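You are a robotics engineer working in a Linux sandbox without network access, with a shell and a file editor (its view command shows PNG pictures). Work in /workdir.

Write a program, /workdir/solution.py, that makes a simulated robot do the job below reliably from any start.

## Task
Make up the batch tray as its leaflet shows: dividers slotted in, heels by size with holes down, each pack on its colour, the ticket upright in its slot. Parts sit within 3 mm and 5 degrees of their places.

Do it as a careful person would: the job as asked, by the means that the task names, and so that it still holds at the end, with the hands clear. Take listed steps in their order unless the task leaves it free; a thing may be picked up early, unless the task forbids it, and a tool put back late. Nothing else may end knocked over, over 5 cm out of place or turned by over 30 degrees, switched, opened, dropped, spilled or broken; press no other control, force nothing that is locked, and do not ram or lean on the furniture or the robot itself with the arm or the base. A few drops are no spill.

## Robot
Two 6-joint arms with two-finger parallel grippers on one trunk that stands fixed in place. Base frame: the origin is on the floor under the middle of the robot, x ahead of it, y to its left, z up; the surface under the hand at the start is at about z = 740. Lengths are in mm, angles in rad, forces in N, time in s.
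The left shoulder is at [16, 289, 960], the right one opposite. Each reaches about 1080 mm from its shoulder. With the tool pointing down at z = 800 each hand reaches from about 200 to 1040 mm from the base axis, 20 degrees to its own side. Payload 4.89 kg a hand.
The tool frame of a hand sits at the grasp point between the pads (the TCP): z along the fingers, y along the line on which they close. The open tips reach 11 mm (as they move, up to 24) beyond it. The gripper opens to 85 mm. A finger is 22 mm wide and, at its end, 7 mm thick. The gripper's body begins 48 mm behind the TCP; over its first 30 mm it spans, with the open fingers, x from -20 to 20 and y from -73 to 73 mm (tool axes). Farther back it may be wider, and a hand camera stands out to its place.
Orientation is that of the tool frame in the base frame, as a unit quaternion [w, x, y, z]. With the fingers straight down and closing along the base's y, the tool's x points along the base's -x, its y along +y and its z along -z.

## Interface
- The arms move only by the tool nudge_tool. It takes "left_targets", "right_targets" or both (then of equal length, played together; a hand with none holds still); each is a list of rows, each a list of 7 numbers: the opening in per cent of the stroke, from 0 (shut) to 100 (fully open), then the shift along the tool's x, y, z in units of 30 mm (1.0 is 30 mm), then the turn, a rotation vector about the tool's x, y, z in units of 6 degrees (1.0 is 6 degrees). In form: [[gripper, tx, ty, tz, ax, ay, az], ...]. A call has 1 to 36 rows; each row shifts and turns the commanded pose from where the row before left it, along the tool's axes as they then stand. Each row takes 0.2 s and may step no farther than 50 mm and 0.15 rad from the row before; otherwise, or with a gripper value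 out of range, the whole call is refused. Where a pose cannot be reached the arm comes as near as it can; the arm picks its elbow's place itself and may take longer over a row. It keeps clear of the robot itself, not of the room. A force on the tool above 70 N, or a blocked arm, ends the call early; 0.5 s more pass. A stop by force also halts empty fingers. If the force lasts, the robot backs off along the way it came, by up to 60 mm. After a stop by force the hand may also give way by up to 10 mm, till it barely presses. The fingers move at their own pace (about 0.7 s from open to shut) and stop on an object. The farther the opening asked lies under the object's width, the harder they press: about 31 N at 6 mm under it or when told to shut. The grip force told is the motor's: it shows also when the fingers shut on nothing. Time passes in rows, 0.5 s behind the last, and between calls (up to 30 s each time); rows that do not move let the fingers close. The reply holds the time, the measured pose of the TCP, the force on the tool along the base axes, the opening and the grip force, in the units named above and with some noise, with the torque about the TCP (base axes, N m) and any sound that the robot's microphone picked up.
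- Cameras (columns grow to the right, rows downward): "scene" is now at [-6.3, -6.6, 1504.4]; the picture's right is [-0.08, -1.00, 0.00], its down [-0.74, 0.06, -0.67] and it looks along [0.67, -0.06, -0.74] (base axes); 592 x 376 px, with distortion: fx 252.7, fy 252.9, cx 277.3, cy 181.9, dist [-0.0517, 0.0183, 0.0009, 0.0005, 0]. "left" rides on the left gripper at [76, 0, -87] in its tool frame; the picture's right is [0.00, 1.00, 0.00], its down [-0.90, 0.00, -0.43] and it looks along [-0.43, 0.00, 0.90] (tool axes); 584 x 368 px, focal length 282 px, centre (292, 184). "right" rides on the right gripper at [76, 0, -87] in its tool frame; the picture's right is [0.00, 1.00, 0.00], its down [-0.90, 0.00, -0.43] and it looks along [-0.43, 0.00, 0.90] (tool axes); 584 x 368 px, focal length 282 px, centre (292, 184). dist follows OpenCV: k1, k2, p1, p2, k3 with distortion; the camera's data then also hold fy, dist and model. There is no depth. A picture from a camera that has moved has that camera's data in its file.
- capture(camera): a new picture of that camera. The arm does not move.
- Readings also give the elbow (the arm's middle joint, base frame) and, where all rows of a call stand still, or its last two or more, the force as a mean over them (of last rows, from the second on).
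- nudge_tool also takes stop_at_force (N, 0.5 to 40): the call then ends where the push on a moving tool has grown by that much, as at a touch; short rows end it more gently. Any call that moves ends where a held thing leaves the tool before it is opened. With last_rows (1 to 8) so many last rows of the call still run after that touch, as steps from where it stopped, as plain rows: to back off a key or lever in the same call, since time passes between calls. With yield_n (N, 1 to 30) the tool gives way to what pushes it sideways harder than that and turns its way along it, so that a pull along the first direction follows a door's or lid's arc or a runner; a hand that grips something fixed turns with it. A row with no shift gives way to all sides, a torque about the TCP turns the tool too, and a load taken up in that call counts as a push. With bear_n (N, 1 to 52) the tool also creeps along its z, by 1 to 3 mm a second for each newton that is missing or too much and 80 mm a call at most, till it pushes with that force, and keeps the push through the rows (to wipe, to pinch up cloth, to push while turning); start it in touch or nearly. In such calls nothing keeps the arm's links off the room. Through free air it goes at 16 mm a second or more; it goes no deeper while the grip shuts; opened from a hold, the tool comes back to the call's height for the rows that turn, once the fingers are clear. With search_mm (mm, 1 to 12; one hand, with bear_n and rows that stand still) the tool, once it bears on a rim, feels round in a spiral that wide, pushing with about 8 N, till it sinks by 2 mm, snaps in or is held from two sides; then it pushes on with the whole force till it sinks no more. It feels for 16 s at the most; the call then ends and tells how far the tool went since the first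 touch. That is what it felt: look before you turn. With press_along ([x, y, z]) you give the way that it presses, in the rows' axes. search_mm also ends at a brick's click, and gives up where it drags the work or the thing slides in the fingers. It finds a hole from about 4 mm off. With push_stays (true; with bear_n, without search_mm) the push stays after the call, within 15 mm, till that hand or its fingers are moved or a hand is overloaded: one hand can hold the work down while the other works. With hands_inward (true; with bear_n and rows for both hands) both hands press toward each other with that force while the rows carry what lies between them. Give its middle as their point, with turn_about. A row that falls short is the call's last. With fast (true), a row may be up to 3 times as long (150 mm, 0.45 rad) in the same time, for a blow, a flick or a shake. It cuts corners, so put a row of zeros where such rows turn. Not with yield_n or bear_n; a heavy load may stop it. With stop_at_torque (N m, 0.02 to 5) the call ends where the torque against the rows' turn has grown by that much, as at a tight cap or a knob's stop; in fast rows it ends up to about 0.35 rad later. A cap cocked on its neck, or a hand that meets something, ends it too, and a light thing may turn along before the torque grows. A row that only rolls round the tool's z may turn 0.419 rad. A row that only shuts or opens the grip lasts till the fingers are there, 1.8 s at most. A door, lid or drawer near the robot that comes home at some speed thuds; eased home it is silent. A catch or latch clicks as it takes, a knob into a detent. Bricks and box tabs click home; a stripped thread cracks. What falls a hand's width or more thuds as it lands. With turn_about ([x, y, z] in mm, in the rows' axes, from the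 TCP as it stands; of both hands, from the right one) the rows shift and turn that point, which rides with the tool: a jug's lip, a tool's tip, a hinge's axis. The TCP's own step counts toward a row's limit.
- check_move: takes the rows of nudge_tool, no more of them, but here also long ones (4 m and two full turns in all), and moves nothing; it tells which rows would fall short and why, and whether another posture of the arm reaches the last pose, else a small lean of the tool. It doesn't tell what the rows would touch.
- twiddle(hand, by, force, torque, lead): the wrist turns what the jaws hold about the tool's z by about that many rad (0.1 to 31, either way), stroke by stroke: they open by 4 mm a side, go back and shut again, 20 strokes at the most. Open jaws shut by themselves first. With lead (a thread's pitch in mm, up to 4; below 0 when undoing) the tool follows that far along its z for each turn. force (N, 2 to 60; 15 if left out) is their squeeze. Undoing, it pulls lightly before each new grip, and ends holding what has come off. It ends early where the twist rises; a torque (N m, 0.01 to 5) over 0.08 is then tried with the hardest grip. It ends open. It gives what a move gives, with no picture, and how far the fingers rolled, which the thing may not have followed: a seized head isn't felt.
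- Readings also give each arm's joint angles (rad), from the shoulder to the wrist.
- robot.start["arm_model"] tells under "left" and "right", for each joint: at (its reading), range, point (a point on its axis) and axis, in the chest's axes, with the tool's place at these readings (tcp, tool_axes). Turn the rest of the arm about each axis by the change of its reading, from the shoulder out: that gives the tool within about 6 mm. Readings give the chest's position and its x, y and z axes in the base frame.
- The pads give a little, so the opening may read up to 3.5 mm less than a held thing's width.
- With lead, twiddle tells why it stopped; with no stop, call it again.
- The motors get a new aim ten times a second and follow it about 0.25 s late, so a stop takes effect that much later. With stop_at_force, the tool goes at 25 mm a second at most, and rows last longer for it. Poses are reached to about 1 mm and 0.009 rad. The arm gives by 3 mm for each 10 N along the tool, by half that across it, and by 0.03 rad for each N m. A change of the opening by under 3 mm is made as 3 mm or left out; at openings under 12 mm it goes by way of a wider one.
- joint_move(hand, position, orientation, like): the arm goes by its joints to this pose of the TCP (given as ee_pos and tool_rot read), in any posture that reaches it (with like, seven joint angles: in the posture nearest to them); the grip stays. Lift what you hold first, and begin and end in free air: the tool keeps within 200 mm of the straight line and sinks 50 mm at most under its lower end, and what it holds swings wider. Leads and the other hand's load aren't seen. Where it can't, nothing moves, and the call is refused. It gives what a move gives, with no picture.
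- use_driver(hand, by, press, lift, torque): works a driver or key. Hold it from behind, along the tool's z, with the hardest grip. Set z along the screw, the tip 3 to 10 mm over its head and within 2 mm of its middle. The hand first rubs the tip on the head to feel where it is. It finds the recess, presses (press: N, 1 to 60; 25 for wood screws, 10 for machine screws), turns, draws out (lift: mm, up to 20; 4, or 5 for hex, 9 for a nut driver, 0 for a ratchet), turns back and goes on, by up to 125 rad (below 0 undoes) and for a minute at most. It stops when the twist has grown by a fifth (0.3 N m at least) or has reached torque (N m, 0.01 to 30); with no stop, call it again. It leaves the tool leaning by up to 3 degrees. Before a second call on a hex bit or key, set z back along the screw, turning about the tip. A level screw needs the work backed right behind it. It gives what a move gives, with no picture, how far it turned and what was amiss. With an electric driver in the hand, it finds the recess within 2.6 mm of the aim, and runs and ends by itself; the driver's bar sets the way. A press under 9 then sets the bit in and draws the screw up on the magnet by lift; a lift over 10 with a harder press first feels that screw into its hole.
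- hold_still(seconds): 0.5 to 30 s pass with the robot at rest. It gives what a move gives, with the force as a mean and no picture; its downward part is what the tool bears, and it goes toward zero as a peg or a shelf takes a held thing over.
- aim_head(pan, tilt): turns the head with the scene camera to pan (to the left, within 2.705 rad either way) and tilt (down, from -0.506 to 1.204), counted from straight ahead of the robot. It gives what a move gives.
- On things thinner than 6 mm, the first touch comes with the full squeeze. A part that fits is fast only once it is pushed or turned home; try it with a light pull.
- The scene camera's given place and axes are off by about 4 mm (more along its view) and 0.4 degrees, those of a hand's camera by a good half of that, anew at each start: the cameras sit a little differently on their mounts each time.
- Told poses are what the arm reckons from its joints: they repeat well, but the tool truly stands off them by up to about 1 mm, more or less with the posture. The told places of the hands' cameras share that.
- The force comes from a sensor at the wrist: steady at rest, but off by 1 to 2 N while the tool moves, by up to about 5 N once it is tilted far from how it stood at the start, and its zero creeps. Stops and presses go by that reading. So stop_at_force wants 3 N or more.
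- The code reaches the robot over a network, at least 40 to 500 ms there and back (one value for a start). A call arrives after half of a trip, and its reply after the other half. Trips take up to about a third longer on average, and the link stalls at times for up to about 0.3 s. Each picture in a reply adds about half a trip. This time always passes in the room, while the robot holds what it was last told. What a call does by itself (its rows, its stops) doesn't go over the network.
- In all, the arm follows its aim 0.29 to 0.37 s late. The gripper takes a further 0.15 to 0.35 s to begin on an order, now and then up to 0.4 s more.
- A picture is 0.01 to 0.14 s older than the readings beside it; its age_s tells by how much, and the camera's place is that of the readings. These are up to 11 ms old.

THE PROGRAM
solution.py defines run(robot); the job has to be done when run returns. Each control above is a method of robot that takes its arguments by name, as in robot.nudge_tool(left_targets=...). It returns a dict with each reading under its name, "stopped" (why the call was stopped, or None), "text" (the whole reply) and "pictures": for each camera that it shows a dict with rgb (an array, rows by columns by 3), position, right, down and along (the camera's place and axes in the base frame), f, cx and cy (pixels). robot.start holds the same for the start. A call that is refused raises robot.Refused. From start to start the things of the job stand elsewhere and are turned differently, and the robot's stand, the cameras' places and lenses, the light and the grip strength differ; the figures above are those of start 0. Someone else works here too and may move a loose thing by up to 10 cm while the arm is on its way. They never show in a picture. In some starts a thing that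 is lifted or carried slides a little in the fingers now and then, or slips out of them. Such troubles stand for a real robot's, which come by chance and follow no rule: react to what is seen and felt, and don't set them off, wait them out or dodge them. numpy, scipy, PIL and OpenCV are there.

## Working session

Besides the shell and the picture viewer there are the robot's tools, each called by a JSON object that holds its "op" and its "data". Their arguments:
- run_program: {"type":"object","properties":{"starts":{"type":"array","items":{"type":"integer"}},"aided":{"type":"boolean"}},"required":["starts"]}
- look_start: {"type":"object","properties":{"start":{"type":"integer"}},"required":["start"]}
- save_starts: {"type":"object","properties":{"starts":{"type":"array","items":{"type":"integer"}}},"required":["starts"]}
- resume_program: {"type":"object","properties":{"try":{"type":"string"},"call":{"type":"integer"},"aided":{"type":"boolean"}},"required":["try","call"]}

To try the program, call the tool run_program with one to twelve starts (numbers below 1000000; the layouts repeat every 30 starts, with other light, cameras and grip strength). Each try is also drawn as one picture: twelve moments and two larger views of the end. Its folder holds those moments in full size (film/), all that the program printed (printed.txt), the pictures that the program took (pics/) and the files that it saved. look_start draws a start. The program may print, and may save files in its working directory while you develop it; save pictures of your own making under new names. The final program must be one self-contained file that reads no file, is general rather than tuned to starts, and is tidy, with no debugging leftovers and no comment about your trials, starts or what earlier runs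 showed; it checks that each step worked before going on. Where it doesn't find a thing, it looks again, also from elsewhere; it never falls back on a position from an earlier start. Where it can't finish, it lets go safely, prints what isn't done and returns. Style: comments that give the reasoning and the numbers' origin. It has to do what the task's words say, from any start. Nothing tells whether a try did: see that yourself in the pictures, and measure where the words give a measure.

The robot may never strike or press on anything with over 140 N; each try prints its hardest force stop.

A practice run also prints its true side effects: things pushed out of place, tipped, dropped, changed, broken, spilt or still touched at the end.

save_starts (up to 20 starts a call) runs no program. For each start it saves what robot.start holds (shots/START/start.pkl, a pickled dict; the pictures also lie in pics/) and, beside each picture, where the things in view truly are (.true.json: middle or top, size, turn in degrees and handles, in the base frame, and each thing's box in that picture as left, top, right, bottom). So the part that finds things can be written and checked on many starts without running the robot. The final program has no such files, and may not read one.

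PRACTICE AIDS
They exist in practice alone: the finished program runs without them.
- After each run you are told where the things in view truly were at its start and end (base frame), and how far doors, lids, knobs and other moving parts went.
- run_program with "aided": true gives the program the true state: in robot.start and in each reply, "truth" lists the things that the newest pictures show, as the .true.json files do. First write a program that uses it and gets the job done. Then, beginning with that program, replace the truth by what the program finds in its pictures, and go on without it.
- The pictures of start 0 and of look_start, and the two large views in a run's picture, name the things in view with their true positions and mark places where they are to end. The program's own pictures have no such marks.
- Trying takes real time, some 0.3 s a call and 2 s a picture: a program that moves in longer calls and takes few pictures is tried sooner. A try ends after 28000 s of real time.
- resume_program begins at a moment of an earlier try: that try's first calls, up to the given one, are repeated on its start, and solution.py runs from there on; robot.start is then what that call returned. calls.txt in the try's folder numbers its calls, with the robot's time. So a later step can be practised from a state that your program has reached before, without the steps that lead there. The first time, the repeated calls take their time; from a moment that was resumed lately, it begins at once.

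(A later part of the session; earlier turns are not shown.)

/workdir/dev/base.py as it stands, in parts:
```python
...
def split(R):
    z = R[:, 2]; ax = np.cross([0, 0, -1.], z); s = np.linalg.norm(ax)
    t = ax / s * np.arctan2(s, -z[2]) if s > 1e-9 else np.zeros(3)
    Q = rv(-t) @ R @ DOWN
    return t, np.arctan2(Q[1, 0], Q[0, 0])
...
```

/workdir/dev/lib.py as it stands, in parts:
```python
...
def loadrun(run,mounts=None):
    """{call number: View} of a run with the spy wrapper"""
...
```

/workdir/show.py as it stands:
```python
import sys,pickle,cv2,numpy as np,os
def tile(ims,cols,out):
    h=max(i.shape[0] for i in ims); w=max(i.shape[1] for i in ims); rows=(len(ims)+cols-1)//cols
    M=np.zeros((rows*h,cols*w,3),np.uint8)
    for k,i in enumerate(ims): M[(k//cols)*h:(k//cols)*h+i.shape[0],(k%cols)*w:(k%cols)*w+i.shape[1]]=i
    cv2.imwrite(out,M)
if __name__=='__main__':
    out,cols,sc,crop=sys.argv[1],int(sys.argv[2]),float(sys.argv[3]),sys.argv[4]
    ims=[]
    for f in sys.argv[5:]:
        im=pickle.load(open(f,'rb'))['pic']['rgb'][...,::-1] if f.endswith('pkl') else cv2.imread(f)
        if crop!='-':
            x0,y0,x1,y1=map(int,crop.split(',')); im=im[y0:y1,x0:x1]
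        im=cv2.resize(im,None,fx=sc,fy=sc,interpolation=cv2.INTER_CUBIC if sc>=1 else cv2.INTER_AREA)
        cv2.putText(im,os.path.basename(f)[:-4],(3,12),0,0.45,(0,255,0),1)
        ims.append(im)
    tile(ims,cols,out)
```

{"op": "run_program", "data": {"starts": [31,32,33,34,35,37], "aided": true}}

```text
start 31: the program ran to its end; ended at 301 s after 152 calls; force stops 0; side effects: none; picture: runs/011_start31/film.png
truly, at the start (base frame, mm): wooden batch tray middle [707.0, -110.0, 754.0], turned -90.0 degrees; small bare heel middle [622.0, -439.0, 748.0], turned 100.0 degrees; small bare heel middle [901.0, 251.0, 748.0], turned 88.0 degrees; banded pack of grey covers middle [532.0, -361.0, 751.0], turned 65.0 degrees; medium bare heel middle [697.0, 421.0, 749.0], turned -81.0 degrees; medium bare heel middle [626.0, -524.0, 749.0], turned 30.0 degrees; banded pack of white covers middle [850.0, -395.0, 751.0], turned 134.0 degrees; large bare heel middle [812.0, -551.0, 751.0], turned 165.0 degrees; large bare heel middle [725.0, 297.0, 751.0], turned -90.0 degrees; banded pack of red covers middle [708.0, -384.0, 751.0], turned -82.0 degrees; long divider middle [681.0, 197.0, 757.0], turned -1.0 degrees; short divider middle [680.0, 137.0, 757.0], turned -1.0 degrees; long divider middle [680.0, 167.0, 757.0], turned -1.0 degrees; short divider middle [679.0, 107.0, 757.0], turned -1.0 degrees; yellow batch ticket middle [894.0, 49.0, 775.0], turned -84.0 degrees; feed plate middle [660.0, -660.0, 761.0], turned 0.0 degrees
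truly, at the end (base frame, mm): wooden batch tray middle [707.0, -111.0, 754.0], turned -90.0 degrees; small bare heel middle [622.0, -439.0, 748.0], turned 100.0 degrees; small bare heel middle [901.0, 251.0, 748.0], turned 88.0 degrees; banded pack of grey covers middle [532.0, -361.0, 751.0], turned 65.0 degrees; medium bare heel middle [697.0, 421.0, 749.0], turned -81.0 degrees; medium bare heel middle [700.0, 8.0, 756.0], turned -90.0 degrees; banded pack of white covers middle [850.0, -395.0, 751.0], turned 134.0 degrees; large bare heel middle [778.0, 8.0, 757.0], turned -91.0 degrees; large bare heel middle [778.0, -74.0, 757.0], turned -90.0 degrees; banded pack of red covers middle [708.0, -384.0, 751.0], turned -82.0 degrees; long divider middle [738.0, -111.0, 757.0], turned -90.0 degrees; short divider middle [700.0, -32.0, 757.0], turned 0.0 degrees; long divider middle [661.0, -111.0, 757.0], turned -90.0 degrees; short divider middle [700.0, -115.0, 757.0], turned 0.0 degrees; yellow batch ticket middle [894.0, 49.0, 775.0], turned -84.0 degrees; ticket stand middle [894.0, 49.0, 751.0], turned -84.0 degrees
the fingers met something at the medium heel

start 32: the program ran to its end; ended at 546 s after 249 calls; force stops 0; side effects: none; picture: runs/011_start32/film.png
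truly, at the start (base frame, mm): wooden batch tray middle [580.0, -2.0, 754.0], turned -94.0 degrees; small bare heel middle [637.0, -486.0, 748.0], turned 179.0 degrees; small bare heel middle [783.0, 368.0, 748.0], turned 154.0 degrees; banded pack of grey covers middle [508.0, -286.0, 751.0], turned -63.0 degrees; medium bare heel middle [454.0, 351.0, 749.0], turned 101.0 degrees; medium bare heel middle [628.0, -416.0, 749.0], turned -2.0 degrees; banded pack of white covers middle [785.0, -286.0, 751.0], turned -70.0 degrees; large bare heel middle [743.0, -417.0, 751.0], turned 40.0 degrees; large bare heel middle [549.0, 380.0, 751.0], turned -78.0 degrees; banded pack of red covers middle [625.0, -297.0, 751.0], turned -84.0 degrees; long divider middle [618.0, 299.0, 757.0], turned -2.0 degrees; short divider middle [617.0, 239.0, 757.0], turned -2.0 degrees; long divider middle [617.0, 269.0, 757.0], turned -2.0 degrees; short divider middle [616.0, 209.0, 757.0], turned -2.0 degrees; yellow batch ticket middle [766.0, 61.0, 775.0], turned -77.0 degrees; feed plate middle [560.0, -560.0, 761.0], turned 0.0 degrees
truly, at the end (base frame, mm): wooden batch tray middle [584.0, -3.0, 754.0], turned -93.0 degrees; small bare heel middle [505.0, 121.0, 754.0], turned -92.0 degrees; small bare heel middle [501.0, 38.0, 754.0], turned -93.0 degrees; banded pack of grey covers middle [493.0, -79.0, 757.0], turned -93.0 degrees; medium bare heel middle [583.0, 116.0, 756.0], turned -93.0 degrees; medium bare heel middle [578.0, 33.0, 756.0], turned -95.0 degrees; banded pack of white covers middle [572.0, -84.0, 757.0], turned -94.0 degrees; large bare heel middle [656.0, 31.0, 757.0], turned -95.0 degrees; large bare heel middle [662.0, 112.0, 757.0], turned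 -93.0 degrees; banded pack of red covers middle [650.0, -91.0, 757.0], turned -96.0 degrees; long divider middle [615.0, -4.0, 757.0], turned -93.0 degrees; short divider middle [581.0, 75.0, 757.0], turned -3.0 degrees; long divider middle [537.0, 0.0, 757.0], turned -93.0 degrees; short divider middle [576.0, -6.0, 757.0], turned -3.0 degrees; yellow batch ticket middle [730.0, 13.0, 756.0], turned -79.0 degrees; ticket stand middle [766.0, 61.0, 751.0], turned -77.0 degrees
the ticket left the fingers

start 33: the program ran to its end; ended at 431 s after 185 calls; force stops 0; side effects: none; picture: runs/011_start33/film.png
truly, at the start (base frame, mm): wooden batch tray middle [632.0, 52.0, 754.0], turned -90.0 degrees; small bare heel middle [540.0, -433.0, 748.0], turned -35.0 degrees; small bare heel middle [830.0, 427.0, 748.0], turned 67.0 degrees; banded pack of grey covers middle [495.0, -282.0, 751.0], turned 114.0 degrees; medium bare heel middle [520.0, 455.0, 749.0], turned -133.0 degrees; medium bare heel middle [675.0, -427.0, 749.0], turned 66.0 degrees; banded pack of white covers middle [954.0, -183.0, 751.0], turned 70.0 degrees; large bare heel middle [849.0, -282.0, 751.0], turned -2.0 degrees; large bare heel middle [611.0, 480.0, 751.0], turned 83.0 degrees; banded pack of red covers middle [709.0, -253.0, 751.0], turned -82.0 degrees; long divider middle [631.0, 356.0, 757.0], turned -2.0 degrees; short divider middle [629.0, 296.0, 757.0], turned -2.0 degrees; long divider middle [630.0, 326.0, 757.0], turned -2.0 degrees; short divider middle [627.0, 266.0, 757.0], turned -2.0 degrees; yellow batch ticket middle [812.0, 141.0, 775.0], turned -84.0 degrees; divider rack middle [629.0, 311.0, 747.0], turned -92.0 degrees
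truly, at the end (base frame, mm): wooden batch tray middle [632.0, 50.0, 754.0], turned -90.0 degrees; small bare heel middle [610.0, -428.0, 748.0], turned -32.0 degrees; small bare heel middle [546.0, 171.0, 754.0], turned -90.0 degrees; banded pack of grey covers middle [495.0, -282.0, 751.0], turned 114.0 degrees; medium bare heel middle [624.0, 168.0, 755.0], turned -90.0 degrees; medium bare heel middle [625.0, 85.0, 756.0], turned -91.0 degrees; banded pack of white covers middle [954.0, -183.0, 751.0], turned 70.0 degrees; large bare heel middle [703.0, 87.0, 757.0], turned -90.0 degrees; large bare heel middle [702.0, 168.0, 757.0], turned -88.0 degrees; banded pack of red covers middle [709.0, -253.0, 751.0], turned -82.0 degrees; long divider middle [663.0, 50.0, 757.0], turned -90.0 degrees; short divider middle [625.0, 128.0, 757.0], turned 0.0 degrees; long divider middle [586.0, 50.0, 757.0], turned -90.0 degrees; short divider middle [625.0, 46.0, 757.0], turned 0.0 degrees; yellow batch ticket middle [812.0, 141.0, 775.0], turned -84.0 degrees; ticket stand middle [812.0, 141.0, 751.0], turned -84.0 degrees
the fingers did not shut on the small heel

start 34: the program ran to its end; ended at 450 s after 241 calls; force stops 0; side effects: none; picture: runs/011_start34/film.png
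truly, at the start (base frame, mm): wooden batch tray middle [657.0, -60.0, 754.0], turned -90.0 degrees; small bare heel middle [555.0, -516.0, 748.0], turned -100.0 degrees; small bare heel middle [849.0, 308.0, 748.0], turned -7.0 degrees; banded pack of grey covers middle [517.0, -400.0, 751.0], turned 105.0 degrees; medium bare heel middle [525.0, 355.0, 749.0], turned 112.0 degrees; medium bare heel middle [633.0, -514.0, 749.0], turned 130.0 degrees; banded pack of white covers middle [806.0, -289.0, 751.0], turned 15.0 degrees; large bare heel middle [743.0, -409.0, 751.0], turned 91.0 degrees; large bare heel middle [657.0, 343.0, 751.0], turned -134.0 degrees; banded pack of red covers middle [643.0, -321.0, 751.0], turned -65.0 degrees; long divider middle [683.0, 256.0, 757.0], turned 3.0 degrees; short divider middle [686.0, 196.0, 757.0], turned 3.0 degrees; long divider middle [685.0, 226.0, 757.0], turned 3.0 degrees; short divider middle [688.0, 166.0, 757.0], turned 3.0 degrees; yellow batch ticket middle [844.0, -52.0, 775.0], turned -59.0 degrees; bridge bar middle [770.0, -575.0, 745.0], turned -88.0 degrees
truly, at the end (base frame, mm): wooden batch tray middle [658.0, -61.0, 754.0], turned -90.0 degrees; small bare heel middle [574.0, -24.0, 754.0], turned -90.0 degrees; small bare heel middle [572.0, 59.0, 754.0], turned -89.0 degrees; banded pack of grey covers middle [573.0, -141.0, 757.0], turned -90.0 degrees; medium bare heel middle [650.0, -24.0, 756.0], turned -89.0 degrees; medium bare heel middle [650.0, 58.0, 756.0], turned -89.0 degrees; banded pack of white covers middle [651.0, -145.0, 757.0], turned -90.0 degrees; large bare heel middle [729.0, 57.0, 757.0], turned -90.0 degrees; large bare heel middle [730.0, -23.0, 757.0],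 turned -90.0 degrees; banded pack of red covers middle [728.0, -143.0, 757.0], turned -90.0 degrees; long divider middle [689.0, -60.0, 757.0], turned -90.0 degrees; short divider middle [650.0, 17.0, 757.0], turned 0.0 degrees; long divider middle [611.0, -61.0, 757.0], turned -90.0 degrees; short divider middle [651.0, -65.0, 757.0], turned 0.0 degrees; yellow batch ticket middle [844.0, -52.0, 775.0], turned -59.0 degrees; ticket stand middle [844.0, -52.0, 751.0], turned -59.0 degrees
the ticket is not where it was

start 35: the program ran to its end; ended at 83 s after 34 calls; force stops 0; side effects: none; picture: runs/011_start35/film.png
truly, at the start (base frame, mm): wooden batch tray middle [648.0, 52.0, 754.0], turned -89.0 degrees; small bare heel middle [544.0, -431.0, 748.0], turned 3.0 degrees; small bare heel middle [835.0, 435.0, 748.0], turned 142.0 degrees; banded pack of grey covers middle [642.0, -288.0, 751.0], turned -84.0 degrees; medium bare heel middle [519.0, 447.0, 749.0], turned 50.0 degrees; medium bare heel middle [640.0, -406.0, 749.0], turned 42.0 degrees; banded pack of white covers middle [771.0, -182.0, 751.0], turned 169.0 degrees; large bare heel middle [757.0, -351.0, 751.0], turned -59.0 degrees; large bare heel middle [659.0, 437.0, 751.0], turned -134.0 degrees; banded pack of red covers middle [877.0, -355.0, 751.0], turned -82.0 degrees; long divider middle [678.0, 350.0, 757.0], turned 5.0 degrees; short divider middle [684.0, 290.0, 757.0], turned 5.0 degrees; long divider middle [681.0, 320.0, 757.0], turned 5.0 degrees; short divider middle [687.0, 260.0, 757.0], turned 5.0 degrees; yellow batch ticket middle [846.0, 163.0, 775.0], turned -94.0 degrees; feed plate middle [610.0, -510.0, 761.0], turned 0.0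 degrees
truly, at the end (base frame, mm): wooden batch tray middle [648.0, 52.0, 754.0], turned -89.0 degrees; small bare heel middle [544.0, -431.0, 748.0], turned 3.0 degrees; small bare heel middle [835.0, 435.0, 748.0], turned 142.0 degrees; banded pack of grey covers middle [642.0, -288.0, 751.0], turned -84.0 degrees; medium bare heel middle [519.0, 447.0, 749.0], turned 50.0 degrees; medium bare heel middle [640.0, -406.0, 749.0], turned 42.0 degrees; banded pack of white covers middle [771.0, -182.0, 751.0], turned 169.0 degrees; large bare heel middle [757.0, -351.0, 751.0], turned -59.0 degrees; large bare heel middle [659.0, 437.0, 751.0], turned -134.0 degrees; banded pack of red covers middle [877.0, -355.0, 751.0], turned -82.0 degrees; long divider middle [678.0, 350.0, 757.0], turned 5.0 degrees; short divider middle [684.0, 290.0, 757.0], turned 5.0 degrees; long divider middle [681.0, 320.0, 757.0], turned 5.0 degrees; short divider middle [687.0, 260.0, 757.0], turned 5.0 degrees; yellow batch ticket middle [846.0, 163.0, 775.0], turned -94.0 degrees; ticket stand middle [846.0, 163.0, 751.0], turned -94.0 degrees
the long divider left the fingers

start 37: the program ran to its end; ended at 194 s after 103 calls; force stops 0; side effects: none; picture: runs/011_start37/film.png
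truly, at the start (base frame, mm): wooden batch tray middle [590.0, -23.0, 754.0], turned -89.0 degrees; small bare heel middle [522.0, -466.0, 748.0], turned -124.0 degrees; small bare heel middle [726.0, 365.0, 748.0], turned -138.0 degrees; banded pack of grey covers middle [697.0, -269.0, 751.0], turned -7.0 degrees; medium bare heel middle [526.0, 392.0, 749.0], turned 55.0 degrees; medium bare heel middle [655.0, -391.0, 749.0], turned 89.0 degrees; banded pack of white covers middle [839.0, -344.0, 751.0], turned -102.0 degrees; large bare heel middle [746.0, -414.0, 751.0], turned 96.0 degrees; large bare heel middle [632.0, 410.0, 751.0], turned -5.0 degrees; banded pack of red covers middle [538.0, -281.0, 751.0], turned -175.0 degrees; long divider middle [624.0, 294.0, 757.0], turned -3.0 degrees; short divider middle [620.0, 234.0, 757.0], turned -3.0 degrees; long divider middle [622.0, 264.0, 757.0], turned -3.0 degrees; short divider middle [619.0, 204.0, 757.0], turned -3.0 degrees; yellow batch ticket middle [767.0, 116.0, 775.0], turned -77.0 degrees; feed plate middle [560.0, -560.0, 761.0], turned 0.0 degrees
truly, at the end (base frame, mm): wooden batch tray middle [590.0, -22.0, 754.0], turned -89.0 degrees; small bare heel middle [522.0, -466.0, 748.0], turned -124.0 degrees; small bare heel middle [726.0, 365.0, 748.0], turned -138.0 degrees; banded pack of grey covers middle [697.0, -269.0, 751.0], turned -7.0 degrees; medium bare heel middle [526.0, 392.0, 749.0], turned 55.0 degrees; medium bare heel middle [655.0, -391.0, 749.0], turned 89.0 degrees; banded pack of white covers middle [839.0, -344.0, 751.0], turned -102.0 degrees; large bare heel middle [746.0, -414.0, 751.0], turned 96.0 degrees; large bare heel middle [632.0, 410.0, 751.0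], turned -5.0 degrees; banded pack of red covers middle [538.0, -281.0, 751.0], turned -175.0 degrees; long divider middle [621.0, -22.0, 757.0], turned -89.0 degrees; short divider middle [581.0, 55.0, 757.0], turned 1.0 degrees; long divider middle [543.0, -23.0, 757.0], turned -89.0 degrees; short divider middle [582.0, -27.0, 757.0], turned 1.0 degrees; yellow batch ticket middle [767.0, 116.0, 775.0], turned -77.0 degrees; ticket stand middle [767.0, 116.0, 751.0], turned -77.0 degrees
the fingers met something at the large heel
```

```bash
cd /workdir; for s in 31 32 33 34 35 37; do echo "=== $s"; grep -E "^tray|by (left|right)|held|gripped|TROUBLE|left the|heard|sound|thud" runs/011_start$s/log.txt | grep -v "^\[" | cut -c1-170 | awk '/ by /{printf "\n%s %s %s %s |", $1,$2,$3,$5; next} /gripped/{next} {printf " %s", $0}'; echo; done | cut -c1-420
```

```text
=== 31
 tray [ 699.54 -110.49  740.     -0.     -0.    -90.05] {'left': array([-2.  ,  0.82,  4.92, -0.  ,  0.  , -0.  ]), 'right': array([ 0.57, -0.9 , -3.24,  0.  ,  0.  , -0. 
long divider t=41.3 left |   held TRUE-est [0.4 0.5 0.4] yaw -0.2 tilt 0
long divider t=89.5 left |   held TRUE-est [-1.1 -0.1 -0.2] yaw 0.1 tilt 0
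short divider t=122.9 left |   held TRUE-est [-0.1 -0.1  0.1] yaw 0.0 tilt 0
short divider t=155.4 left |   held TRUE-est [ 0.9  0.2 -0.9] yaw 0.1 tilt 0
large heel t=186.3 right |   held 0.78 TRUE-est [ 0.3 -0.4  0.1] yaw 0.2 tilt 0
large heel t=219.2 left |   held 0.75 TRUE-est [ 0.3 -0.  -0.2] yaw -0.2 tilt 0
medium heel t=250.6 right |   held 0.88 TRUE-est [-0.   0.4 -0.3] yaw -0.2 tilt 0
medium heel t=282.3 left | TROUBLE the fingers met something at the medium heel
=== 32
 tray [572.27  -1.83 740.    -0.    -0.   -93.87] {'left': array([ 1.36, -0.55, -0.04,  0.  ,  0.  , -0.  ]), 'right': array([ 0.04, -1.94,  2.52, -0.  , -0.  , -0.  ])} [
long divider t=45.0 left |   held TRUE-est [-0.4 -0.3 -0.3] yaw -0.2 tilt 0
long divider t=98.0 left |   held TRUE-est [-0.3  0.2  0.6] yaw -0.3 tilt 0
short divider t=137.4 left |   held TRUE-est [-0.6  0.6  0.2] yaw -0.2 tilt 0
short divider t=175.1 left |   held TRUE-est [-0.5  0.9 -0.1] yaw -0.2 tilt 0
large heel t=211.2 left |   held 0.89 TRUE-est [0.1 0.3 0.2] yaw 0.6 tilt 0
large heel t=240.5 right |   held 0.81 TRUE-est [-0.2  0.4 -0.8] yaw 0.4 tilt 0
medium heel t=276.9 left |   held 0.37 TRUE-est [ 0.4 -0.2  0.8] yaw 0.1 tilt 3
medium heel t=317.2 right |   held 0.6 TRUE-est [-0.5 -0.7 -1.1] yaw 0.8 tilt 0
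small heel t=351.7 right |   held 0.49 TRUE-est [-0.3  0.2  0.5] yaw 0.1 tilt 0
small heel t=385.2 left |   held 0.8 TRUE-est [-0.1  0.4 -0.1] yaw -0.1 tilt 0
red pack t=422.2 right |   held 0.38 TRUE-est [-0.2  0.8 -0.1] yaw 0.9 tilt 0
white pack t=455.2 right |   held 0.55 TRUE-est [ 1.3  0.9 -0.1] yaw -1.1 tilt 0
grey pack t=484.6 right |   held 0.65 TRUE-est [-0.1  0.5 -0.6] yaw -0.1 tilt 0
ticket t=513.9 by price |   #244 t=535.7 stopped: stopped in row 5 (left hand): the held thing left the tool; the commanded pose is now the measured one [] TROUBLE the ticket left the fingers stopped in row 5 (left hand): the held thing left the tool; the commanded pose is now the measured one [{'name': 'wooden batch tray', 'centre': [584.0, -3.0, 754.0], 'siz stopped in row 5 (left hand): the held thing left the too
=== 33
 tray [624.87  51.39 740.    -0.    -0.   -90.08] {'left': array([ 2.91,  1.83,  1.63, -0.  , -0.  ,  0.  ]), 'right': array([-1.48, -2.25,  3.81,  0.  ,  0.  , -0.  ])} [
long divider t=45.8 left |   held TRUE-est [-0.3 -0.2  0. ] yaw 0.1 tilt 0
long divider t=99.8 left |   held TRUE-est [ 0.7 -0.2  0.3] yaw -0.2 tilt 0
short divider t=139.6 left |   held TRUE-est [-0.8  0.4  0.8] yaw 0.3 tilt 0
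short divider t=178.6 left |   held TRUE-est [-0.4  0.   0.5] yaw 0.2 tilt 0
large heel t=215.7 left |   held 0.62 TRUE-est [-0.1  0.2  0.2] yaw 0.3 tilt 3
large heel t=250.7 right |   held 0.64 TRUE-est [ 0.1  0.3 -0.4] yaw 0.0 tilt 3
medium heel t=287.0 left |   held 0.58 TRUE-est [-0.6 -0.5  0.9] yaw -1.1 tilt 0
medium heel t=322.5 right |   held 0.64 TRUE-est [ 0.4 -0.2  0.8] yaw 0.3 tilt 0
small heel t=365.3 left |   held 0.44 TRUE-est [-1.2 -0.5 -0.4] yaw -0.0 tilt 0
small heel t=405.0 right | TROUBLE the fingers did not shut on the small heel
=== 34
 tray [649.38 -59.95 740.     0.     0.   -89.97] {'left': array([ 0.16,  0.85, -5.75, -0.01,  0.  ,  0.  ]), 'right': array([-3.06,  0.78,  1.63,  0.  , -0.  , -0.  ])} [
long divider t=35.1 left |   held TRUE-est [ 0.5 -0.2  0. ] yaw -0.1 tilt 0
long divider t=80.8 left |   held TRUE-est [1.4 0.  0.5] yaw -0.2 tilt 0
short divider t=112.9 left |   held TRUE-est [ 0.9 -0.2  0.6] yaw -0.3 tilt 1
short divider t=143.6 left |   held TRUE-est [0.6 0.  0.7] yaw -0.3 tilt 0
large heel t=173.2 right |   held 0.33 TRUE-est [ 1.2 -0.1  0.3] yaw -0.7 tilt 0
large heel t=206.7 right |   held 0.73 TRUE-est [ 0.3 -0.3 -0.4] yaw -0.1 tilt 0
medium heel t=232.4 right |   held 0.27 TRUE-est [ 0.2  0.2 -1.2] yaw 0.8 tilt 1
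medium heel t=262.3 left |   held 0.41 TRUE-est [-0.5  0.5 -0.1] yaw -0.2 tilt 0
small heel t=298.2 left |   held 0.62 TRUE-est [0.3 0.4 0.6] yaw -0.2 tilt 0
small heel t=324.5 right |   held 0.78 TRUE-est [ 0.7  0.3 -0.1] yaw -0.2 tilt 0
red pack t=354.6 right |   held 0.45 TRUE-est [-0.2  0.8 -0.3] yaw -0.1 tilt 3
white pack t=381.5 right |   held 0.53 TRUE-est [ 0.9  0.8 -0.5] yaw -0.1 tilt 0
grey pack t=408.8 right |   held 0.47 TRUE-est [-0.7  0.   0. ] yaw -0.2 tilt 0
ticket t=437.3 by price | TROUBLE the ticket is not where it was
=== 35
 tray [640.8   50.88 740.     0.     0.   -88.92] {'left': array([ 1.52,  1.36, -0.35, -0.  , -0.  , -0.  ]), 'right': array([-2.18,  0.34, -1.67, -0.  , -0.  , -0.01])} [
long divider t=43.9 left |   #29 t=73.3 stopped: stopped in row 4 (left hand): the held thing left the tool; the commanded pose is now the measured one [] TROUBLE the long divider left the fingers stopped in row 4 (left hand): the held thing left the tool; the commanded pose is now the measured one [{'name': 'wooden batch tray', 'centre': [648.0, 52.0, 754.0], 'siz stopped in row 4 (left hand): the held thing left th
=== 37
 tray [582.93 -23.33 740.     0.     0.   -88.83] {'left': array([ 3.68,  2.18,  4.4 ,  0.  ,  0.  , -0.  ]), 'right': array([ 0.2 , -1.14, -3.82,  0.  ,  0.  , -0.  ])} [
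long divider t=37.6 left |   held TRUE-est [-1.5 -0.5  0.5] yaw 0.5 tilt 0
long divider t=84.4 left |   held TRUE-est [-1.1 -0.5  0.4] yaw -0.1 tilt 0
short divider t=116.5 left |   held TRUE-est [-1.3  0.1 -0.5] yaw -0.4 tilt 0
short divider t=148.2 left |   held TRUE-est [-1.3  0.2 -0.7] yaw -0.4 tilt 0
large heel t=178.4 left | TROUBLE the fingers met something at the large heel
```

```bash
cd /workdir && for s in 31 37 34 33; do echo "=== $s"; grep -v "picture" runs/011_start$s/log.txt | grep -B5 -A0 TROUBLE | cut -c1-260; done; echo ==== 35; grep -v "^\[" runs/011_start35/log.txt | tail -n +18 | cut -c1-250 | head -40; echo; echo === 32;  grep -v "^\[" runs/011_start32/log.txt | grep -A12 "^ticket t" | cut -c1-250
```

```text
=== 31
  tray 0.89 [-0.02 -0.06 -0.03]
  lies 0.99 [-0.07  0.28 -0.21] TRUE-est [0.1 1.  0.5] yaw 0.0 tilt 0
medium heel t=282.3 by left price 9.4 from [697.11 420.88 -81.53] to [-37.   0.   0.]
  look 0.99 [ 0.11 -0.58  0.07] TRUE-est [-0.2  0.5 -0.5] yaw 0.5 tilt 0
  #147 t=292.8 stopped: stopped in row 2 (left hand): the force on the tool changed by as much as was asked; the commanded pose now lies on the row's line, as far along as the tool got []
TROUBLE the fingers met something at the medium heel
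=== 37
  seated 4.4 [-0.48  0.11  0.41  0.11 -0.    0.05] [-0.3, 0.1, 0.7]
  stands TRUE-est [-1.1  0.1  0. ] yaw -0.2 tilt 0
large heel t=178.4 by left price 7.2 from [631.71 409.61  -4.62] to [-119.   78.    0.]
  look 0.91 [ 0.78  0.62 -0.47] TRUE-est [-0.5 -0.2  0. ] yaw 0.1 tilt 0
  #98 t=187.1 stopped: stopped in row 14 (left hand): the force on the tool changed by as much as was asked; the commanded pose now lies on the row's line, as far along as the tool got []
TROUBLE the fingers met something at the large heel
=== 34
  down: fall 0.7 left 0.8 [-0.19 -0.65 -0.4  -0.08  0.24  0.16]
  tray 0.99 [-0.45  0.05  0.09]
  lies 0.9 [-0.64  0.25  0.1 ] TRUE-est [-1.4  0.5  0.2] yaw -0.3 tilt 0
ticket t=437.3 by left price 7.0 from [614.04 380.78   0.14] to [ 82. 132.   0.]
  look 0.42 [-0.03  0.47 -0.63] TRUE-est [ 233.7 -431.3   -0.5] yaw -58.5 tilt 0
TROUBLE the ticket is not where it was
=== 33
  tray 0.97 [ 0.03 -0.04 -0.12]
  lies 0.99 [-1.49 -1.02  0.54] TRUE-est [-1.8 -0.9  0. ] yaw 0.1 tilt 0
small heel t=405.0 by right price 12.2 from [ 539.51 -433.96  -34.54] to [-37. -78.   0.]
  look 0.99 [-0.24  0.88 -1.05] TRUE-est [0.1 0.2 0. ] yaw 0.6 tilt 0
  grip 39.2 of 46.0 opening 64 [0.6, 0.3, -0.4] [ 0.47 -1.06  0.34 -0.15 -0.21  0.  ]
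TROUBLE the fingers did not shut on the small heel
==== 35
  small heel 0.99 [ 543.61 -432.94    2.65]
  red pack 0.91 [ 877.75 -356.44  -82.49]
  white pack 0.93 [ 771.53 -183.84  168.66]
  grey pack 0.98 [ 642.55 -289.74  -83.58]
  ticket 0.89 [846.38 161.75 -94.05]
long divider t=43.9 by left price 4.3 from [678.3  348.79   5.35] to [ 0. 39.  0.]
  #24 picture left
  look 0.78 [0.41 0.48 0.05] TRUE-est [-0.6  0.8  0. ] yaw -0.4 tilt 0
  grip 3.9 of 4.0 opening 22 [0.7, 0.0, 0.1] [-0.14  0.62  0.09 -0.    0.    0.12]
  #28 picture left
  gripped TRUE-est [-0.7  0.2  0.1] yaw -0.3 tilt 0
  #29 t=73.3 stopped: stopped in row 4 (left hand): the held thing left the tool; the commanded pose is now the measured one []
TROUBLE the long divider left the fingers
  #30 picture left
clock: 73.3
left_ee_pos: [666.8, 348.8, 797.4]
left_tool_rot: [0.0, -0.046, 0.999, 0.0]
left_ft_force: [0.3, -0.5, -0.2]
left_ft_torque: [0.07, 0.07, 0.01]
left_gripper_width: 0.0
left_finger_force: 31.3
left_joint angles: [-0.105, 0.555, 0.0, 1.819, 2.372, 1.571, -0.012]
left_elbow: [283.0, 435.9, 1321.1]
right_ee_pos: [450.4, -519.8, 1100.9]
right_tool_rot: [-0.002, 0.001, 1.0, 0.0]
right_ft_force: [-0.6, 0.0, -0.5]
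right_ft_torque: [-0.04, -0.09, -0.05]
right_gripper_width: 85.1
right_finger_force: 0.1
right_joint angles: [-0.588, -0.262, 0.0, 1.902, 1.637, 1.573, -0.586]
right_elbow: [-27.9, -353.0, 1370.1]
left joints allow a turn about the tool's z of: [2.967, -2.967]
chest position: [-0.1, 0.2, 960.1]
chest axes: [[1.0, 0.0, 0.0], [0.0, 1.0, 0.0], [0.0, 0.0, 1.0]]
head pan, tilt: [-0.038, 0.841]
stopped in row 4 (left hand): the held thing left the tool; the commanded pose is now the measured one [{'name': 'wooden batch tray', 'centre': [648.0, 52.0, 754.0], 'size': [336.0, 264.0, 28.0], 'yaw': -89.0, 'tilt': 0, 'foot_top_z': [740.0, 768.0]}
  #31 picture right
clock: 73.3
left_ee_pos: [666.8, 348.8, 797.4]
left_tool_rot: [0.0, -0.046, 0.999, 0.0]

=== 32
ticket t=513.9 by left price 5.8 from [766.82  61.2  -78.01] to [ 82. 132.   0.]
  #238 picture left
  look 0.99 [ 0.27 -0.22  0.74] TRUE-est [-0.2 -0.6 -0.5] yaw 0.3 tilt 0
  grip 1.6 of 2.0 opening 30 [-0.1, -0.4, 0.7] [ 0.46  0.25  0.72  0.18 -0.14  0.14]
  #242 picture left
  gripped TRUE-est [0.3 0.2 1.2] yaw 0.4 tilt 0
  carry extra 0
  #244 t=535.7 stopped: stopped in row 5 (left hand): the held thing left the tool; the commanded pose is now the measured one []
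TROUBLE the ticket left the fingers
  #245 picture left
clock: 535.7
left_ee_pos: [727.2, -34.5, 842.7]
left_tool_rot: [-0.002, 0.69, 0.724, 0.001]
```

```bash
cd /workdir && for s in 32 33 34; do echo "=== $s"; grep -E "by (left|right)|down:|lies|  tray|seated|at wall True|at wall False|grip " runs/011_start$s/log.txt | sed -e 's/TRUE-est/T/' -e 's/opening.*//' | cut -c1-110 | awk '/ by /{printf "\n%s %s %s|", $1,$2,$5; next} {gsub(/ +/," "); printf "%s", $0}'; echo; done | cut -c1-330
```

```text
=== 32

long divider left| grip 4.0 of 4.0  tray 0.97 [-0.07 0.18 0.03] at wall False [ 0.22 -0.06 -0.33 -0.24 -0.07 0.19] [0.2, 2.7, 0.6]
#36 t=93.4 in| seated 4.0 [-0.54 -0.19 -0.11 0.24 0.09 0.11] [0.0, -0.3, 0.1]
long divider left| grip 4.0 of 4.0  tray 0.96 [ 0.01 0.2 -0.01]
#52 t=126.2 in| at wall True [ 0.58 0.32 -0.93 -0. 0.02 0.2 ] [-0.5, 0.4, 0.2]
#54 t=132.5 in| seated 3.6 [ 0.64 0.33 -0.51 -0.08 0.08 -0.04] [-0.2, 0.5, 1.2]
short divider left| grip 4.0 of 4.0  tray 0.97 [-0.09 -0.09 -0.03] at wall False [ 0.59 -0.32 -0.2 0.23 0.13 0.1 ] [-1.4, 0.0, 0.5]
#72 t=170.3 in| seated 3.7 [-0.25 -0.48 -0.39 0. -0.11 0.09] [0.0, 0.5, 0.3]
short divider left| grip 4.0 of 4.0  tray 0.97 [ 0. -0.16 0.03] at wall False [ 0.65 0.1 0.1 0.25 0.13 -0.5 ] [-2.6, 0.2, 0.9]
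#90 t=206.4 in| seated 4.0 [ 0.04 -0.25 0.01 0. -0.11 -0.28] [-0.2, 0.0, 0.4]
large heel left| grip 50.8 of 51.0  tray 0.95 [0.31 1.01 0.03] down: fall 3.7 left 1.0 [ 0.34 0.49 0.74 0.16 -0.01 -0.17] tray 0.9 [-0.03 -0.23 0.1 ] lies 0.99 [0.61 0.85 0.65] T [0.6 1.3 0. ] yaw 0.7 tilt 0
large heel right| grip 50.8 of 51.0  tray 0.85 [ 0.07 -0.36 -0.15]
#121 t=271.5 in| down: fall 2.9 left 2.2 [ 0.07 -0.45 -2.19 -0.07 0.25 -0.06] tray 0.84 [-0.1 -0.25 -0.03] lies 0.98 [-0.09 0.33 -1.42] T [-0.4 0.1 0. ] yaw -1.1 tilt 0
medium heel left| grip 44.8 of 45.0  tray 0.93 [-0.22 0.94 0.16] down: fall 4.3 left 0.3 [ 0.31 0.03 0. 0. 0. -0.17] tray 0.94 [ 0.08 -0.33 -0.06] lies 0.99 [ 0.48 -0.44 -0.24] T [ 0.9 -0. 0.5] yaw -0.2 tilt 0
medium heel right| grip 44.8 of 45.0  tray 0.96 [ 0.57 0.22 -0.09] down: fall 4.0 left 1.1 [ 0.11 -1.05 0.24 -0.17 -0.32 -0.07] tray 0.92 [-0.31 -0.76 -0.02] lies 0.99 [ 1.41 -0.65 -1.44] T [ 0.9 -1.1 0.5] yaw -2.1 tilt 0
small heel right| grip 38.9 of 39.0  tray 0.97 [-0.06 0.07 -0.06] down: fall 0.0 left 0.3 [ 0.12 -0.3 0. 0.08 -0.08 -0.23] tray 0.97 [ 0.02 -0.13 0.06] lies 0.97 [-1.01 0.01 0.8 ] T [-1. 0.1 0. ] yaw 0.9 tilt 0
small heel left| grip 38.9 of 39.0  tray 0.97 [-0.11 0.09 -0.05] down: fall 0.0 left 0.9 [ 0.58 -0.53 -0.5 -0.08 0.08 0.03] tray 0.95 [-0.15 -0.03 0.03] lies 0.96 [ 0.9 0.06 -0.32] T [0.4 0.7 0. ] yaw -0.1 tilt 0
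red pack right| grip 36.4 of 38.50272037492873  tray 0.98 [-0.35 -0.04 -0.02]
#201 t=449.6 in| down: fall 0.0 left 5.6 [ 0.17 -0.42 -5.57 -0.31 0.33 -0.05] tray 0.96 [-0.13 0.01 0.02] lies 0.88 [ 3.12 0.6 -2.61] T [3.5 0.4 0.2] yaw -3.1 tilt 0
white pack right| grip 36.7 of 38.50088727828505  tray 0.91 [0.26 0.01 0.04] down: fall 1.7 left 0.6 [-0.3 -0.5 -0.05 -0.01 -0.16 0.01] tray 0.97 [0.06 1.71 0.28] lies 0.96 [ 0.17 0.33 -0.75] T [0.4 0.8 0.2] yaw -0.4 tilt 0
grey pack right| grip 37.6 of 38.101809824094055  tray 0.96 [-0.08 0.34 0.06] down: fall 1.4 left 0.7 [ 0.22 -0.66 0.12 0.24 -0.09 -0.14] tray 0.96 [-0.03 1.85 0.31] lies 0.88 [-0.17 -1.03 -0.07] T [-0.2 -1.1 0.2] yaw 0.2 tilt 0
ticket t=513.9 price| grip 1.6 of 2.0 
=== 33

long divider left| grip 4.0 of 4.0  tray 0.99 [-0.3 0.14 0.05] at wall False [ 0.98 0.48 -0.07 0.16 -0.23 0.03] [0.4, 2.8, 0.8]
#36 t=94.9 in| seated 3.6 [ 0.28 0.29 -0.43 -0. 0.16 0.03] [-0.1, 0.3, 0.9]
long divider left| grip 4.0 of 4.0  tray 0.96 [ 1.33 0.18 -0.1 ]
#52 t=128.3 in| at wall True [-0.32 0.63 -0.19 0.15 0.09 0.3 ] [0.0, 0.8, 0.1]
#54 t=134.6 in| seated 3.5 [ 0.04 0.32 -0.54 0.08 0.24 -0.03] [0.2, 0.0, 1.2]
short divider left| grip 4.0 of 4.0  tray 0.98 [ 0.41 -0.43 -0.01] at wall False [ 1.4 0.3 0.24 -0.11 0.01 -0.21] [-0.2, 0.3, 0.2]
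#72 t=173.7 in| seated 3.2 [ 0.15 -0.02 -0.79 0.23 0. 0.03] [0.1, 0.2, 0.4]
short divider left| grip 4.0 of 4.0  tray 0.99 [ 0.14 -0.03 -0. ]
#88 t=203.8 in| at wall True [ 1.09 0.23 -0.18 -0.12 0.12 -0.09] [-0.7, 0.3, 0.1]
#90 t=210.8 in| seated 3.5 [ 0.19 -0.08 -0.49 0.23 0. 0.03] [0.1, 0.1, 0.7]
large heel left| grip 50.8 of 51.0  tray 0.97 [-0.29 0.18 0.04] down: fall 3.3 left 0.8 [ 0.53 -0.33 -0.43 -0. -0.16 0.22] tray 0.93 [-0.03 -0.38 0.12] lies 0.99 [ 0.89 -0.78 1.88] T [ 1.1 -1.5 0. ] yaw 2.0 tilt 0
large heel right| grip 50.8 of 51.0  tray 0.86 [ 0.27 -0.72 -0.01] down: fall 2.9 left 1.6 [ 0.41 1.5 -0.29 0. -0.16 -0.16] tray 0.81 [ 0.13 -0.01 0.02] lies 0.97 [ 0.75 1.29 -0.65] T [-0.2 1.2 0. ] yaw -0.0 tilt 0
medium heel left| grip 44.8 of 45.0  tray 0.98 [-0.08 0.72 -0.06] down: fall 3.6 left 0.4 [ 0.25 -0.22 0.17 0.16 -0. -0.11] tray 0.98 [ 0.08 0.19 -0.02] lies 0.94 [ 1.46 -0.74 0.85] T [ 0.7 -0.8 -0.5] yaw 0.1 tilt 0
medium heel right| grip 44.8 of 45.0  tray 0.93 [-0.5 -0.32 0. ] down: fall 5.8 left 0.9 [-0.17 -0.9 -0.11 0.1 -0.22 0.18] tray 0.95 [-0.23 -0.34 0.01] lies 0.97 [ 2.08 0.81 -1.32] T [2.5 0.9 0.5] yaw -1.0 tilt 0
small heel left| grip 38.8 of 39.0  tray 0.98 [0.35 0.78 0.1 ] down: fall 0.0 left 0.9 [ 0.52 -0.7 -0.3 -0.32 0.32 0.06] tray 0.97 [ 0.03 -0.04 -0.12] lies 0.99 [-1.49 -1.02 0.54] T [-1.8 -0.9 0. ] yaw 0.1 tilt 0
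small heel right| grip 39.2 of 46.0 
=== 34

long divider left| grip 4.0 of 4.0  tray 0.98 [-0.31 0.31 0.01] at wall False [ 0.33 0.42 -0.36 -0. 0.1 0.04] [-0.3, 2.1, 0.4]
#36 t=77.1 in| seated 3.8 [-1.11 0.42 -0.39 -0.16 0. -0.04] [0.2, 0.5, 1.9]
long divider left| grip 4.0 of 4.0  tray 0.96 [ 0.26 -0.33 0.01]
#52 t=103.5 in| at wall True [-0.22 0.25 0.25 0.32 -0.07 0.12] [-0.8, 0.6, 0.7]
#54 t=109.0 in| seated 4.0 [ 0.46 -0.04 -0.14 -0.08 0.24 -0.21] [-0.9, 0.7, 1.9]
short divider left| grip 4.0 of 4.0  tray 0.98 [ 0.68 -0.56 -0.06]
#70 t=133.8 in| at wall True [-0.06 -0.07 0.16 0.11 0.01 0.13] [-1.2, -0.1, 0.5]
#72 t=139.9 in| seated 3.4 [ 0.08 -0.25 -0.59 -0.23 0.11 0.13] [-0.7, 0.3, 1.4]
short divider left| grip 4.0 of 4.0  tray 0.98 [ 0.14 -0.19 -0.02] at wall False [ 0.65 0.23 -0.61 0.22 -0.11 0.15] [-0.6, 0.1, -0.3]
#90 t=169.5 in| seated 3.7 [-0.24 -0.29 -0.29 0. -0.11 0.03] [-0.4, 0.2, 0.4]
large heel right| grip 50.8 of 51.0  tray 0.96 [0.15 1.08 0.11] down: fall 2.9 left 1.3 [ 0.08 -1.29 -0.19 -0.08 -0.08 -0.07] tray 0.94 [-0.14 -0.57 0.01] lies 0.99 [1.8 1.23 0.13] T [2.4 1.1 0. ] yaw -0.1 tilt 0
large heel right| grip 50.8 of 51.0  tray 0.92 [-0.01 0.26 0.1 ]
#121 t=227.5 in| down: fall 7.3 left 1.7 [-0.63 -0.1 -1.52 0.05 0.01 0.01] tray 0.87 [ 0.02 -0.08 -0.07] lies 0.99 [-0.55 1.8 0.05] T [-0.6 1.8 0. ] yaw -0.1 tilt 0
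medium heel right| grip 44.8 of 45.0  tray 0.95 [-0.1 0.18 -0.03] down: fall 4.0 left 0.4 [ 0.11 0.2 -0.36 -0.16 -0.16 0.01] tray 0.97 [0.02 0.04 0.02] lies 0.99 [ 0.43 -0.26 1.03] T [ 0.3 -0.3 0.5] yaw 0.9 tilt 0
medium heel left| grip 44.8 of 45.0  tray 0.94 [-0.47 -0.06 -0.07] down: fall 3.6 left 0.3 [-0.16 -0.14 0.17 0.08 0.08 -0.12] tray 0.95 [ 0.09 0.08 -0.01] lies 0.97 [ 0.74 -0.27 1.2 ] T [ 0.7 -0.5 0.5] yaw -0.0 tilt 0
small heel left| grip 38.8 of 39.0  tray 0.93 [-0.7 0.39 0.16] down: fall 0.0 left 0.3 [ 0.27 -0.05 0.1 -0. 0. 0.03] tray 0.92 [ 0.63 -0.17 -0.09] lies 0.99 [-1.38 -0.29 -0.33] T [-0.3 0.4 0. ] yaw -0.1 tilt 0
small heel right| grip 38.8 of 39.0  tray 0.88 [ 0.37 -0.02 0.03] down: fall 0.0 left 1.6 [-0.07 -1.53 -0.5 0.24 0.24 0.04] tray 0.91 [ 0.06 -0.24 0.02] lies 0.99 [-0.11 0.96 -0.92] T [0.2 1.6 0. ] yaw -0.1 tilt 0
red pack right| grip 36.0 of 38.50272037492873  tray 0.84 [-0.01 -0.63 -0.12] down: fall 0.3 left 0.7 [-0.21 -0.01 -0.7 -0.08 -0.24 -0.14] tray 0.8 [ 0.29 -0.1 0.01] lies 0.87 [0.13 0.21 0.31] T [0.1 0.2 0.2] yaw -0.0 tilt 0
white pack right| grip 36.5 of 38.50088727828505  tray 0.84 [0.05 0.48 0.03] down: fall 1.4 left 0.5 [-0.35 -0.26 0.19 -0.08 -0.08 -0.01] tray 0.98 [-0.16 0.77 0.09] lies 0.96 [ 1.79 0.44 -0.17] T [2.2 0.7 0.2] yaw -0.2 tilt 0
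grey pack right| grip 37.2 of 38.101809824094055  tray 0.99 [-0.31 0.09 -0. ] down: fall 0.7 left 0.8 [-0.19 -0.65 -0.4 -0.08 0.24 0.16] tray 0.99 [-0.45 0.05 0.09] lies 0.9 [-0.64 0.25 0.1 ] T [-1.4 0.5 0.2] yaw -0.3 tilt 0
ticket t=437.3 price|
```

```bash
cd /workdir && for s in 31 37; do grep -A8 TROUBLE runs/011_start$s/log.txt | cut -c1-200; done; for s in 32 33 34; do grep -E "gripped|held" runs/011_start$s/log.txt | grep -B1 "tilt [1-9]" | cut -c1-100; done; cat > dev/pic.py <<'EOF'
exec(open('/workdir/dev/lib.py').read())
# usage: pic.py out scale run:call run:call ...
out,sc=sys.argv[1],float(sys.argv[2]); ims=[]; cache={}
for a in sys.argv[3:]:
    r,k=a.split(':'); r=glob.glob(f'/workdir/runs/{r}')[0]
    V=cache.setdefault(r,None) or loadrun(r); cache[r]=V
    v=V[int(k)] if int(k)>0 else list(V.values())[int(k)]
    im=cv2.resize(np.ascontiguousarray(v.rgb[...,::-1]),None,fx=sc,fy=sc,interpolation=cv2.INTER_CUBIC)
    cv2.putText(im,a+' '+v.hand,(3,14),0,.5,(0,255,0),1); ims.append(im)
n=2 if len(ims)<=4 else 3
n=min(n,len(ims))
while len(ims)%n: ims.append(ims[0]*0)
cv2.imwrite(out,np.vstack([np.hstack(ims[i:i+n]) for i in range(0,len(ims),n)]))
EOF
python3 dev/pic.py v/a.png 1.2 011_start31:-2 011_start37:-2 011_start32:-2 011_start35:-2
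```

```text
TROUBLE the fingers met something at the medium heel
  #148 picture left
clock: 292.8
left_ee_pos: [695.3, 417.5, 797.9]
left_tool_rot: [0.0, 0.653, 0.757, 0.001]
left_ft_force: [-4.5, 0.3, -1.2]
left_ft_torque: [-0.03, -0.05, -0.02]
left_gripper_width: 62.4
left_finger_force: 0.1
TROUBLE the fingers met something at the large heel
  #99 picture left
clock: 187.1
left_ee_pos: [636.8, 409.6, 775.2]
left_tool_rot: [0.0, 0.045, 0.999, 0.0]
left_ft_force: [-0.5, -1.1, 0.5]
left_ft_torque: [0.09, -0.06, 0.01]
left_gripper_width: 69.1
left_finger_force: 0.1
  gripped TRUE-est [0.4 0.5 0.6] yaw -0.3 tilt 0
  held 0.37 TRUE-est [ 0.4 -0.2  0.8] yaw 0.1 tilt 3
  gripped TRUE-est [-0.3  0.4 -0.2] yaw 0.9 tilt 0
  held 0.62 TRUE-est [-0.1  0.2  0.2] yaw 0.3 tilt 3
  gripped TRUE-est [-0.3  0.4 -0.3] yaw -0.3 tilt 0
  held 0.64 TRUE-est [ 0.1  0.3 -0.4] yaw 0.0 tilt 3
  gripped TRUE-est [0.8 0.5 0.9] yaw -0.3 tilt 0
  held TRUE-est [ 0.9 -0.2  0.6] yaw -0.3 tilt 1
--
  gripped TRUE-est [ 0.6  0.2 -0.9] yaw 0.9 tilt 0
  held 0.27 TRUE-est [ 0.2  0.2 -1.2] yaw 0.8 tilt 1
--
  gripped TRUE-est [ 0.3  1.1 -0. ] yaw 1.0 tilt 0
  held 0.45 TRUE-est [-0.2  0.8 -0.3] yaw -0.1 tilt 3
```

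View /workdir/v/a.png

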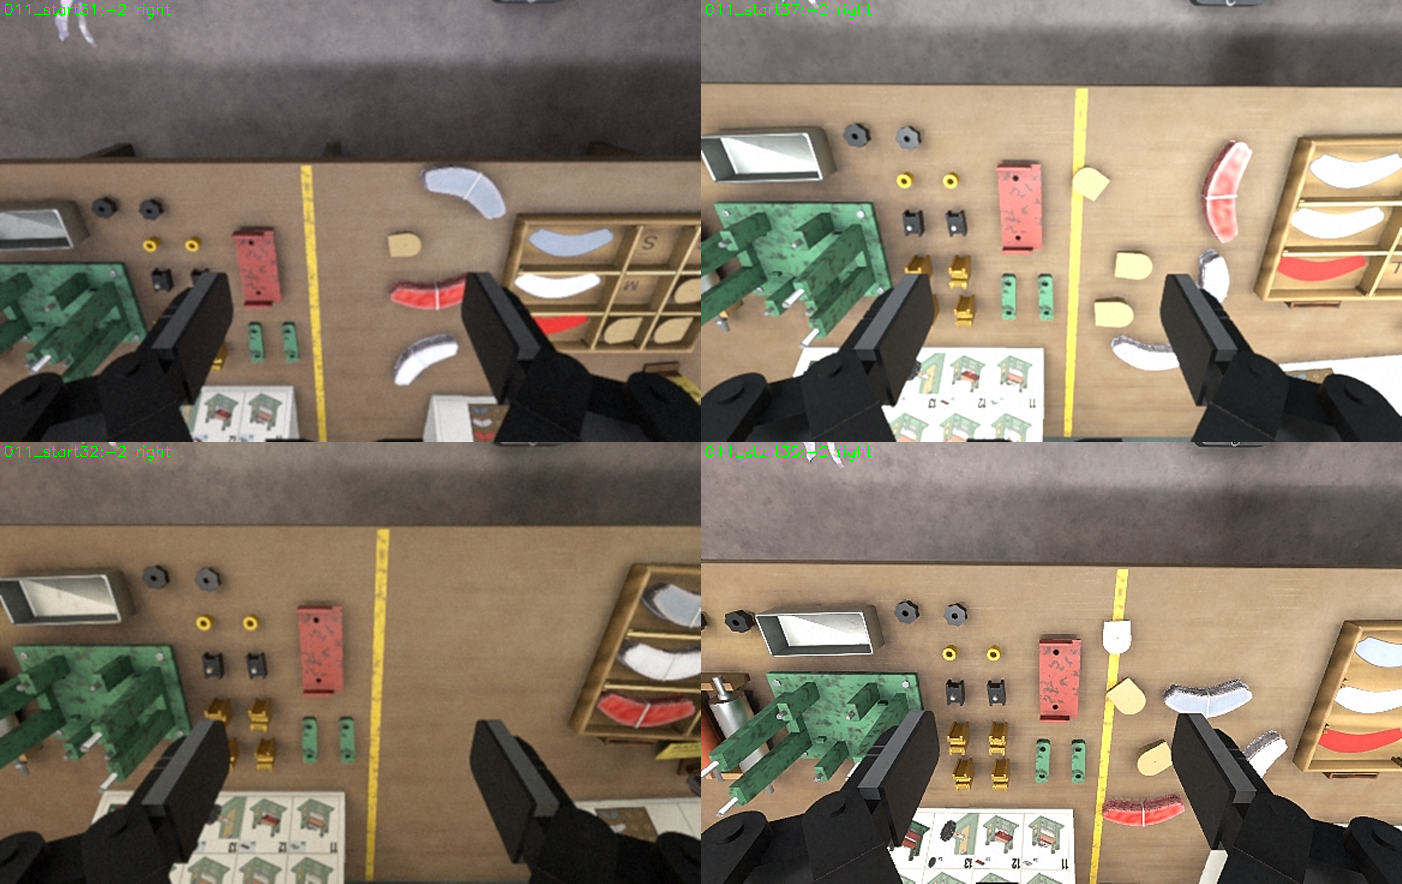

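```bash
cd /workdir && python3 dev/pic.py v/a.png 1.2 011_start31:-3 011_start37:-3 011_start32:-3 011_start35:-3 011_start31:-4 011_start32:-1
```

```text
(no output)
```

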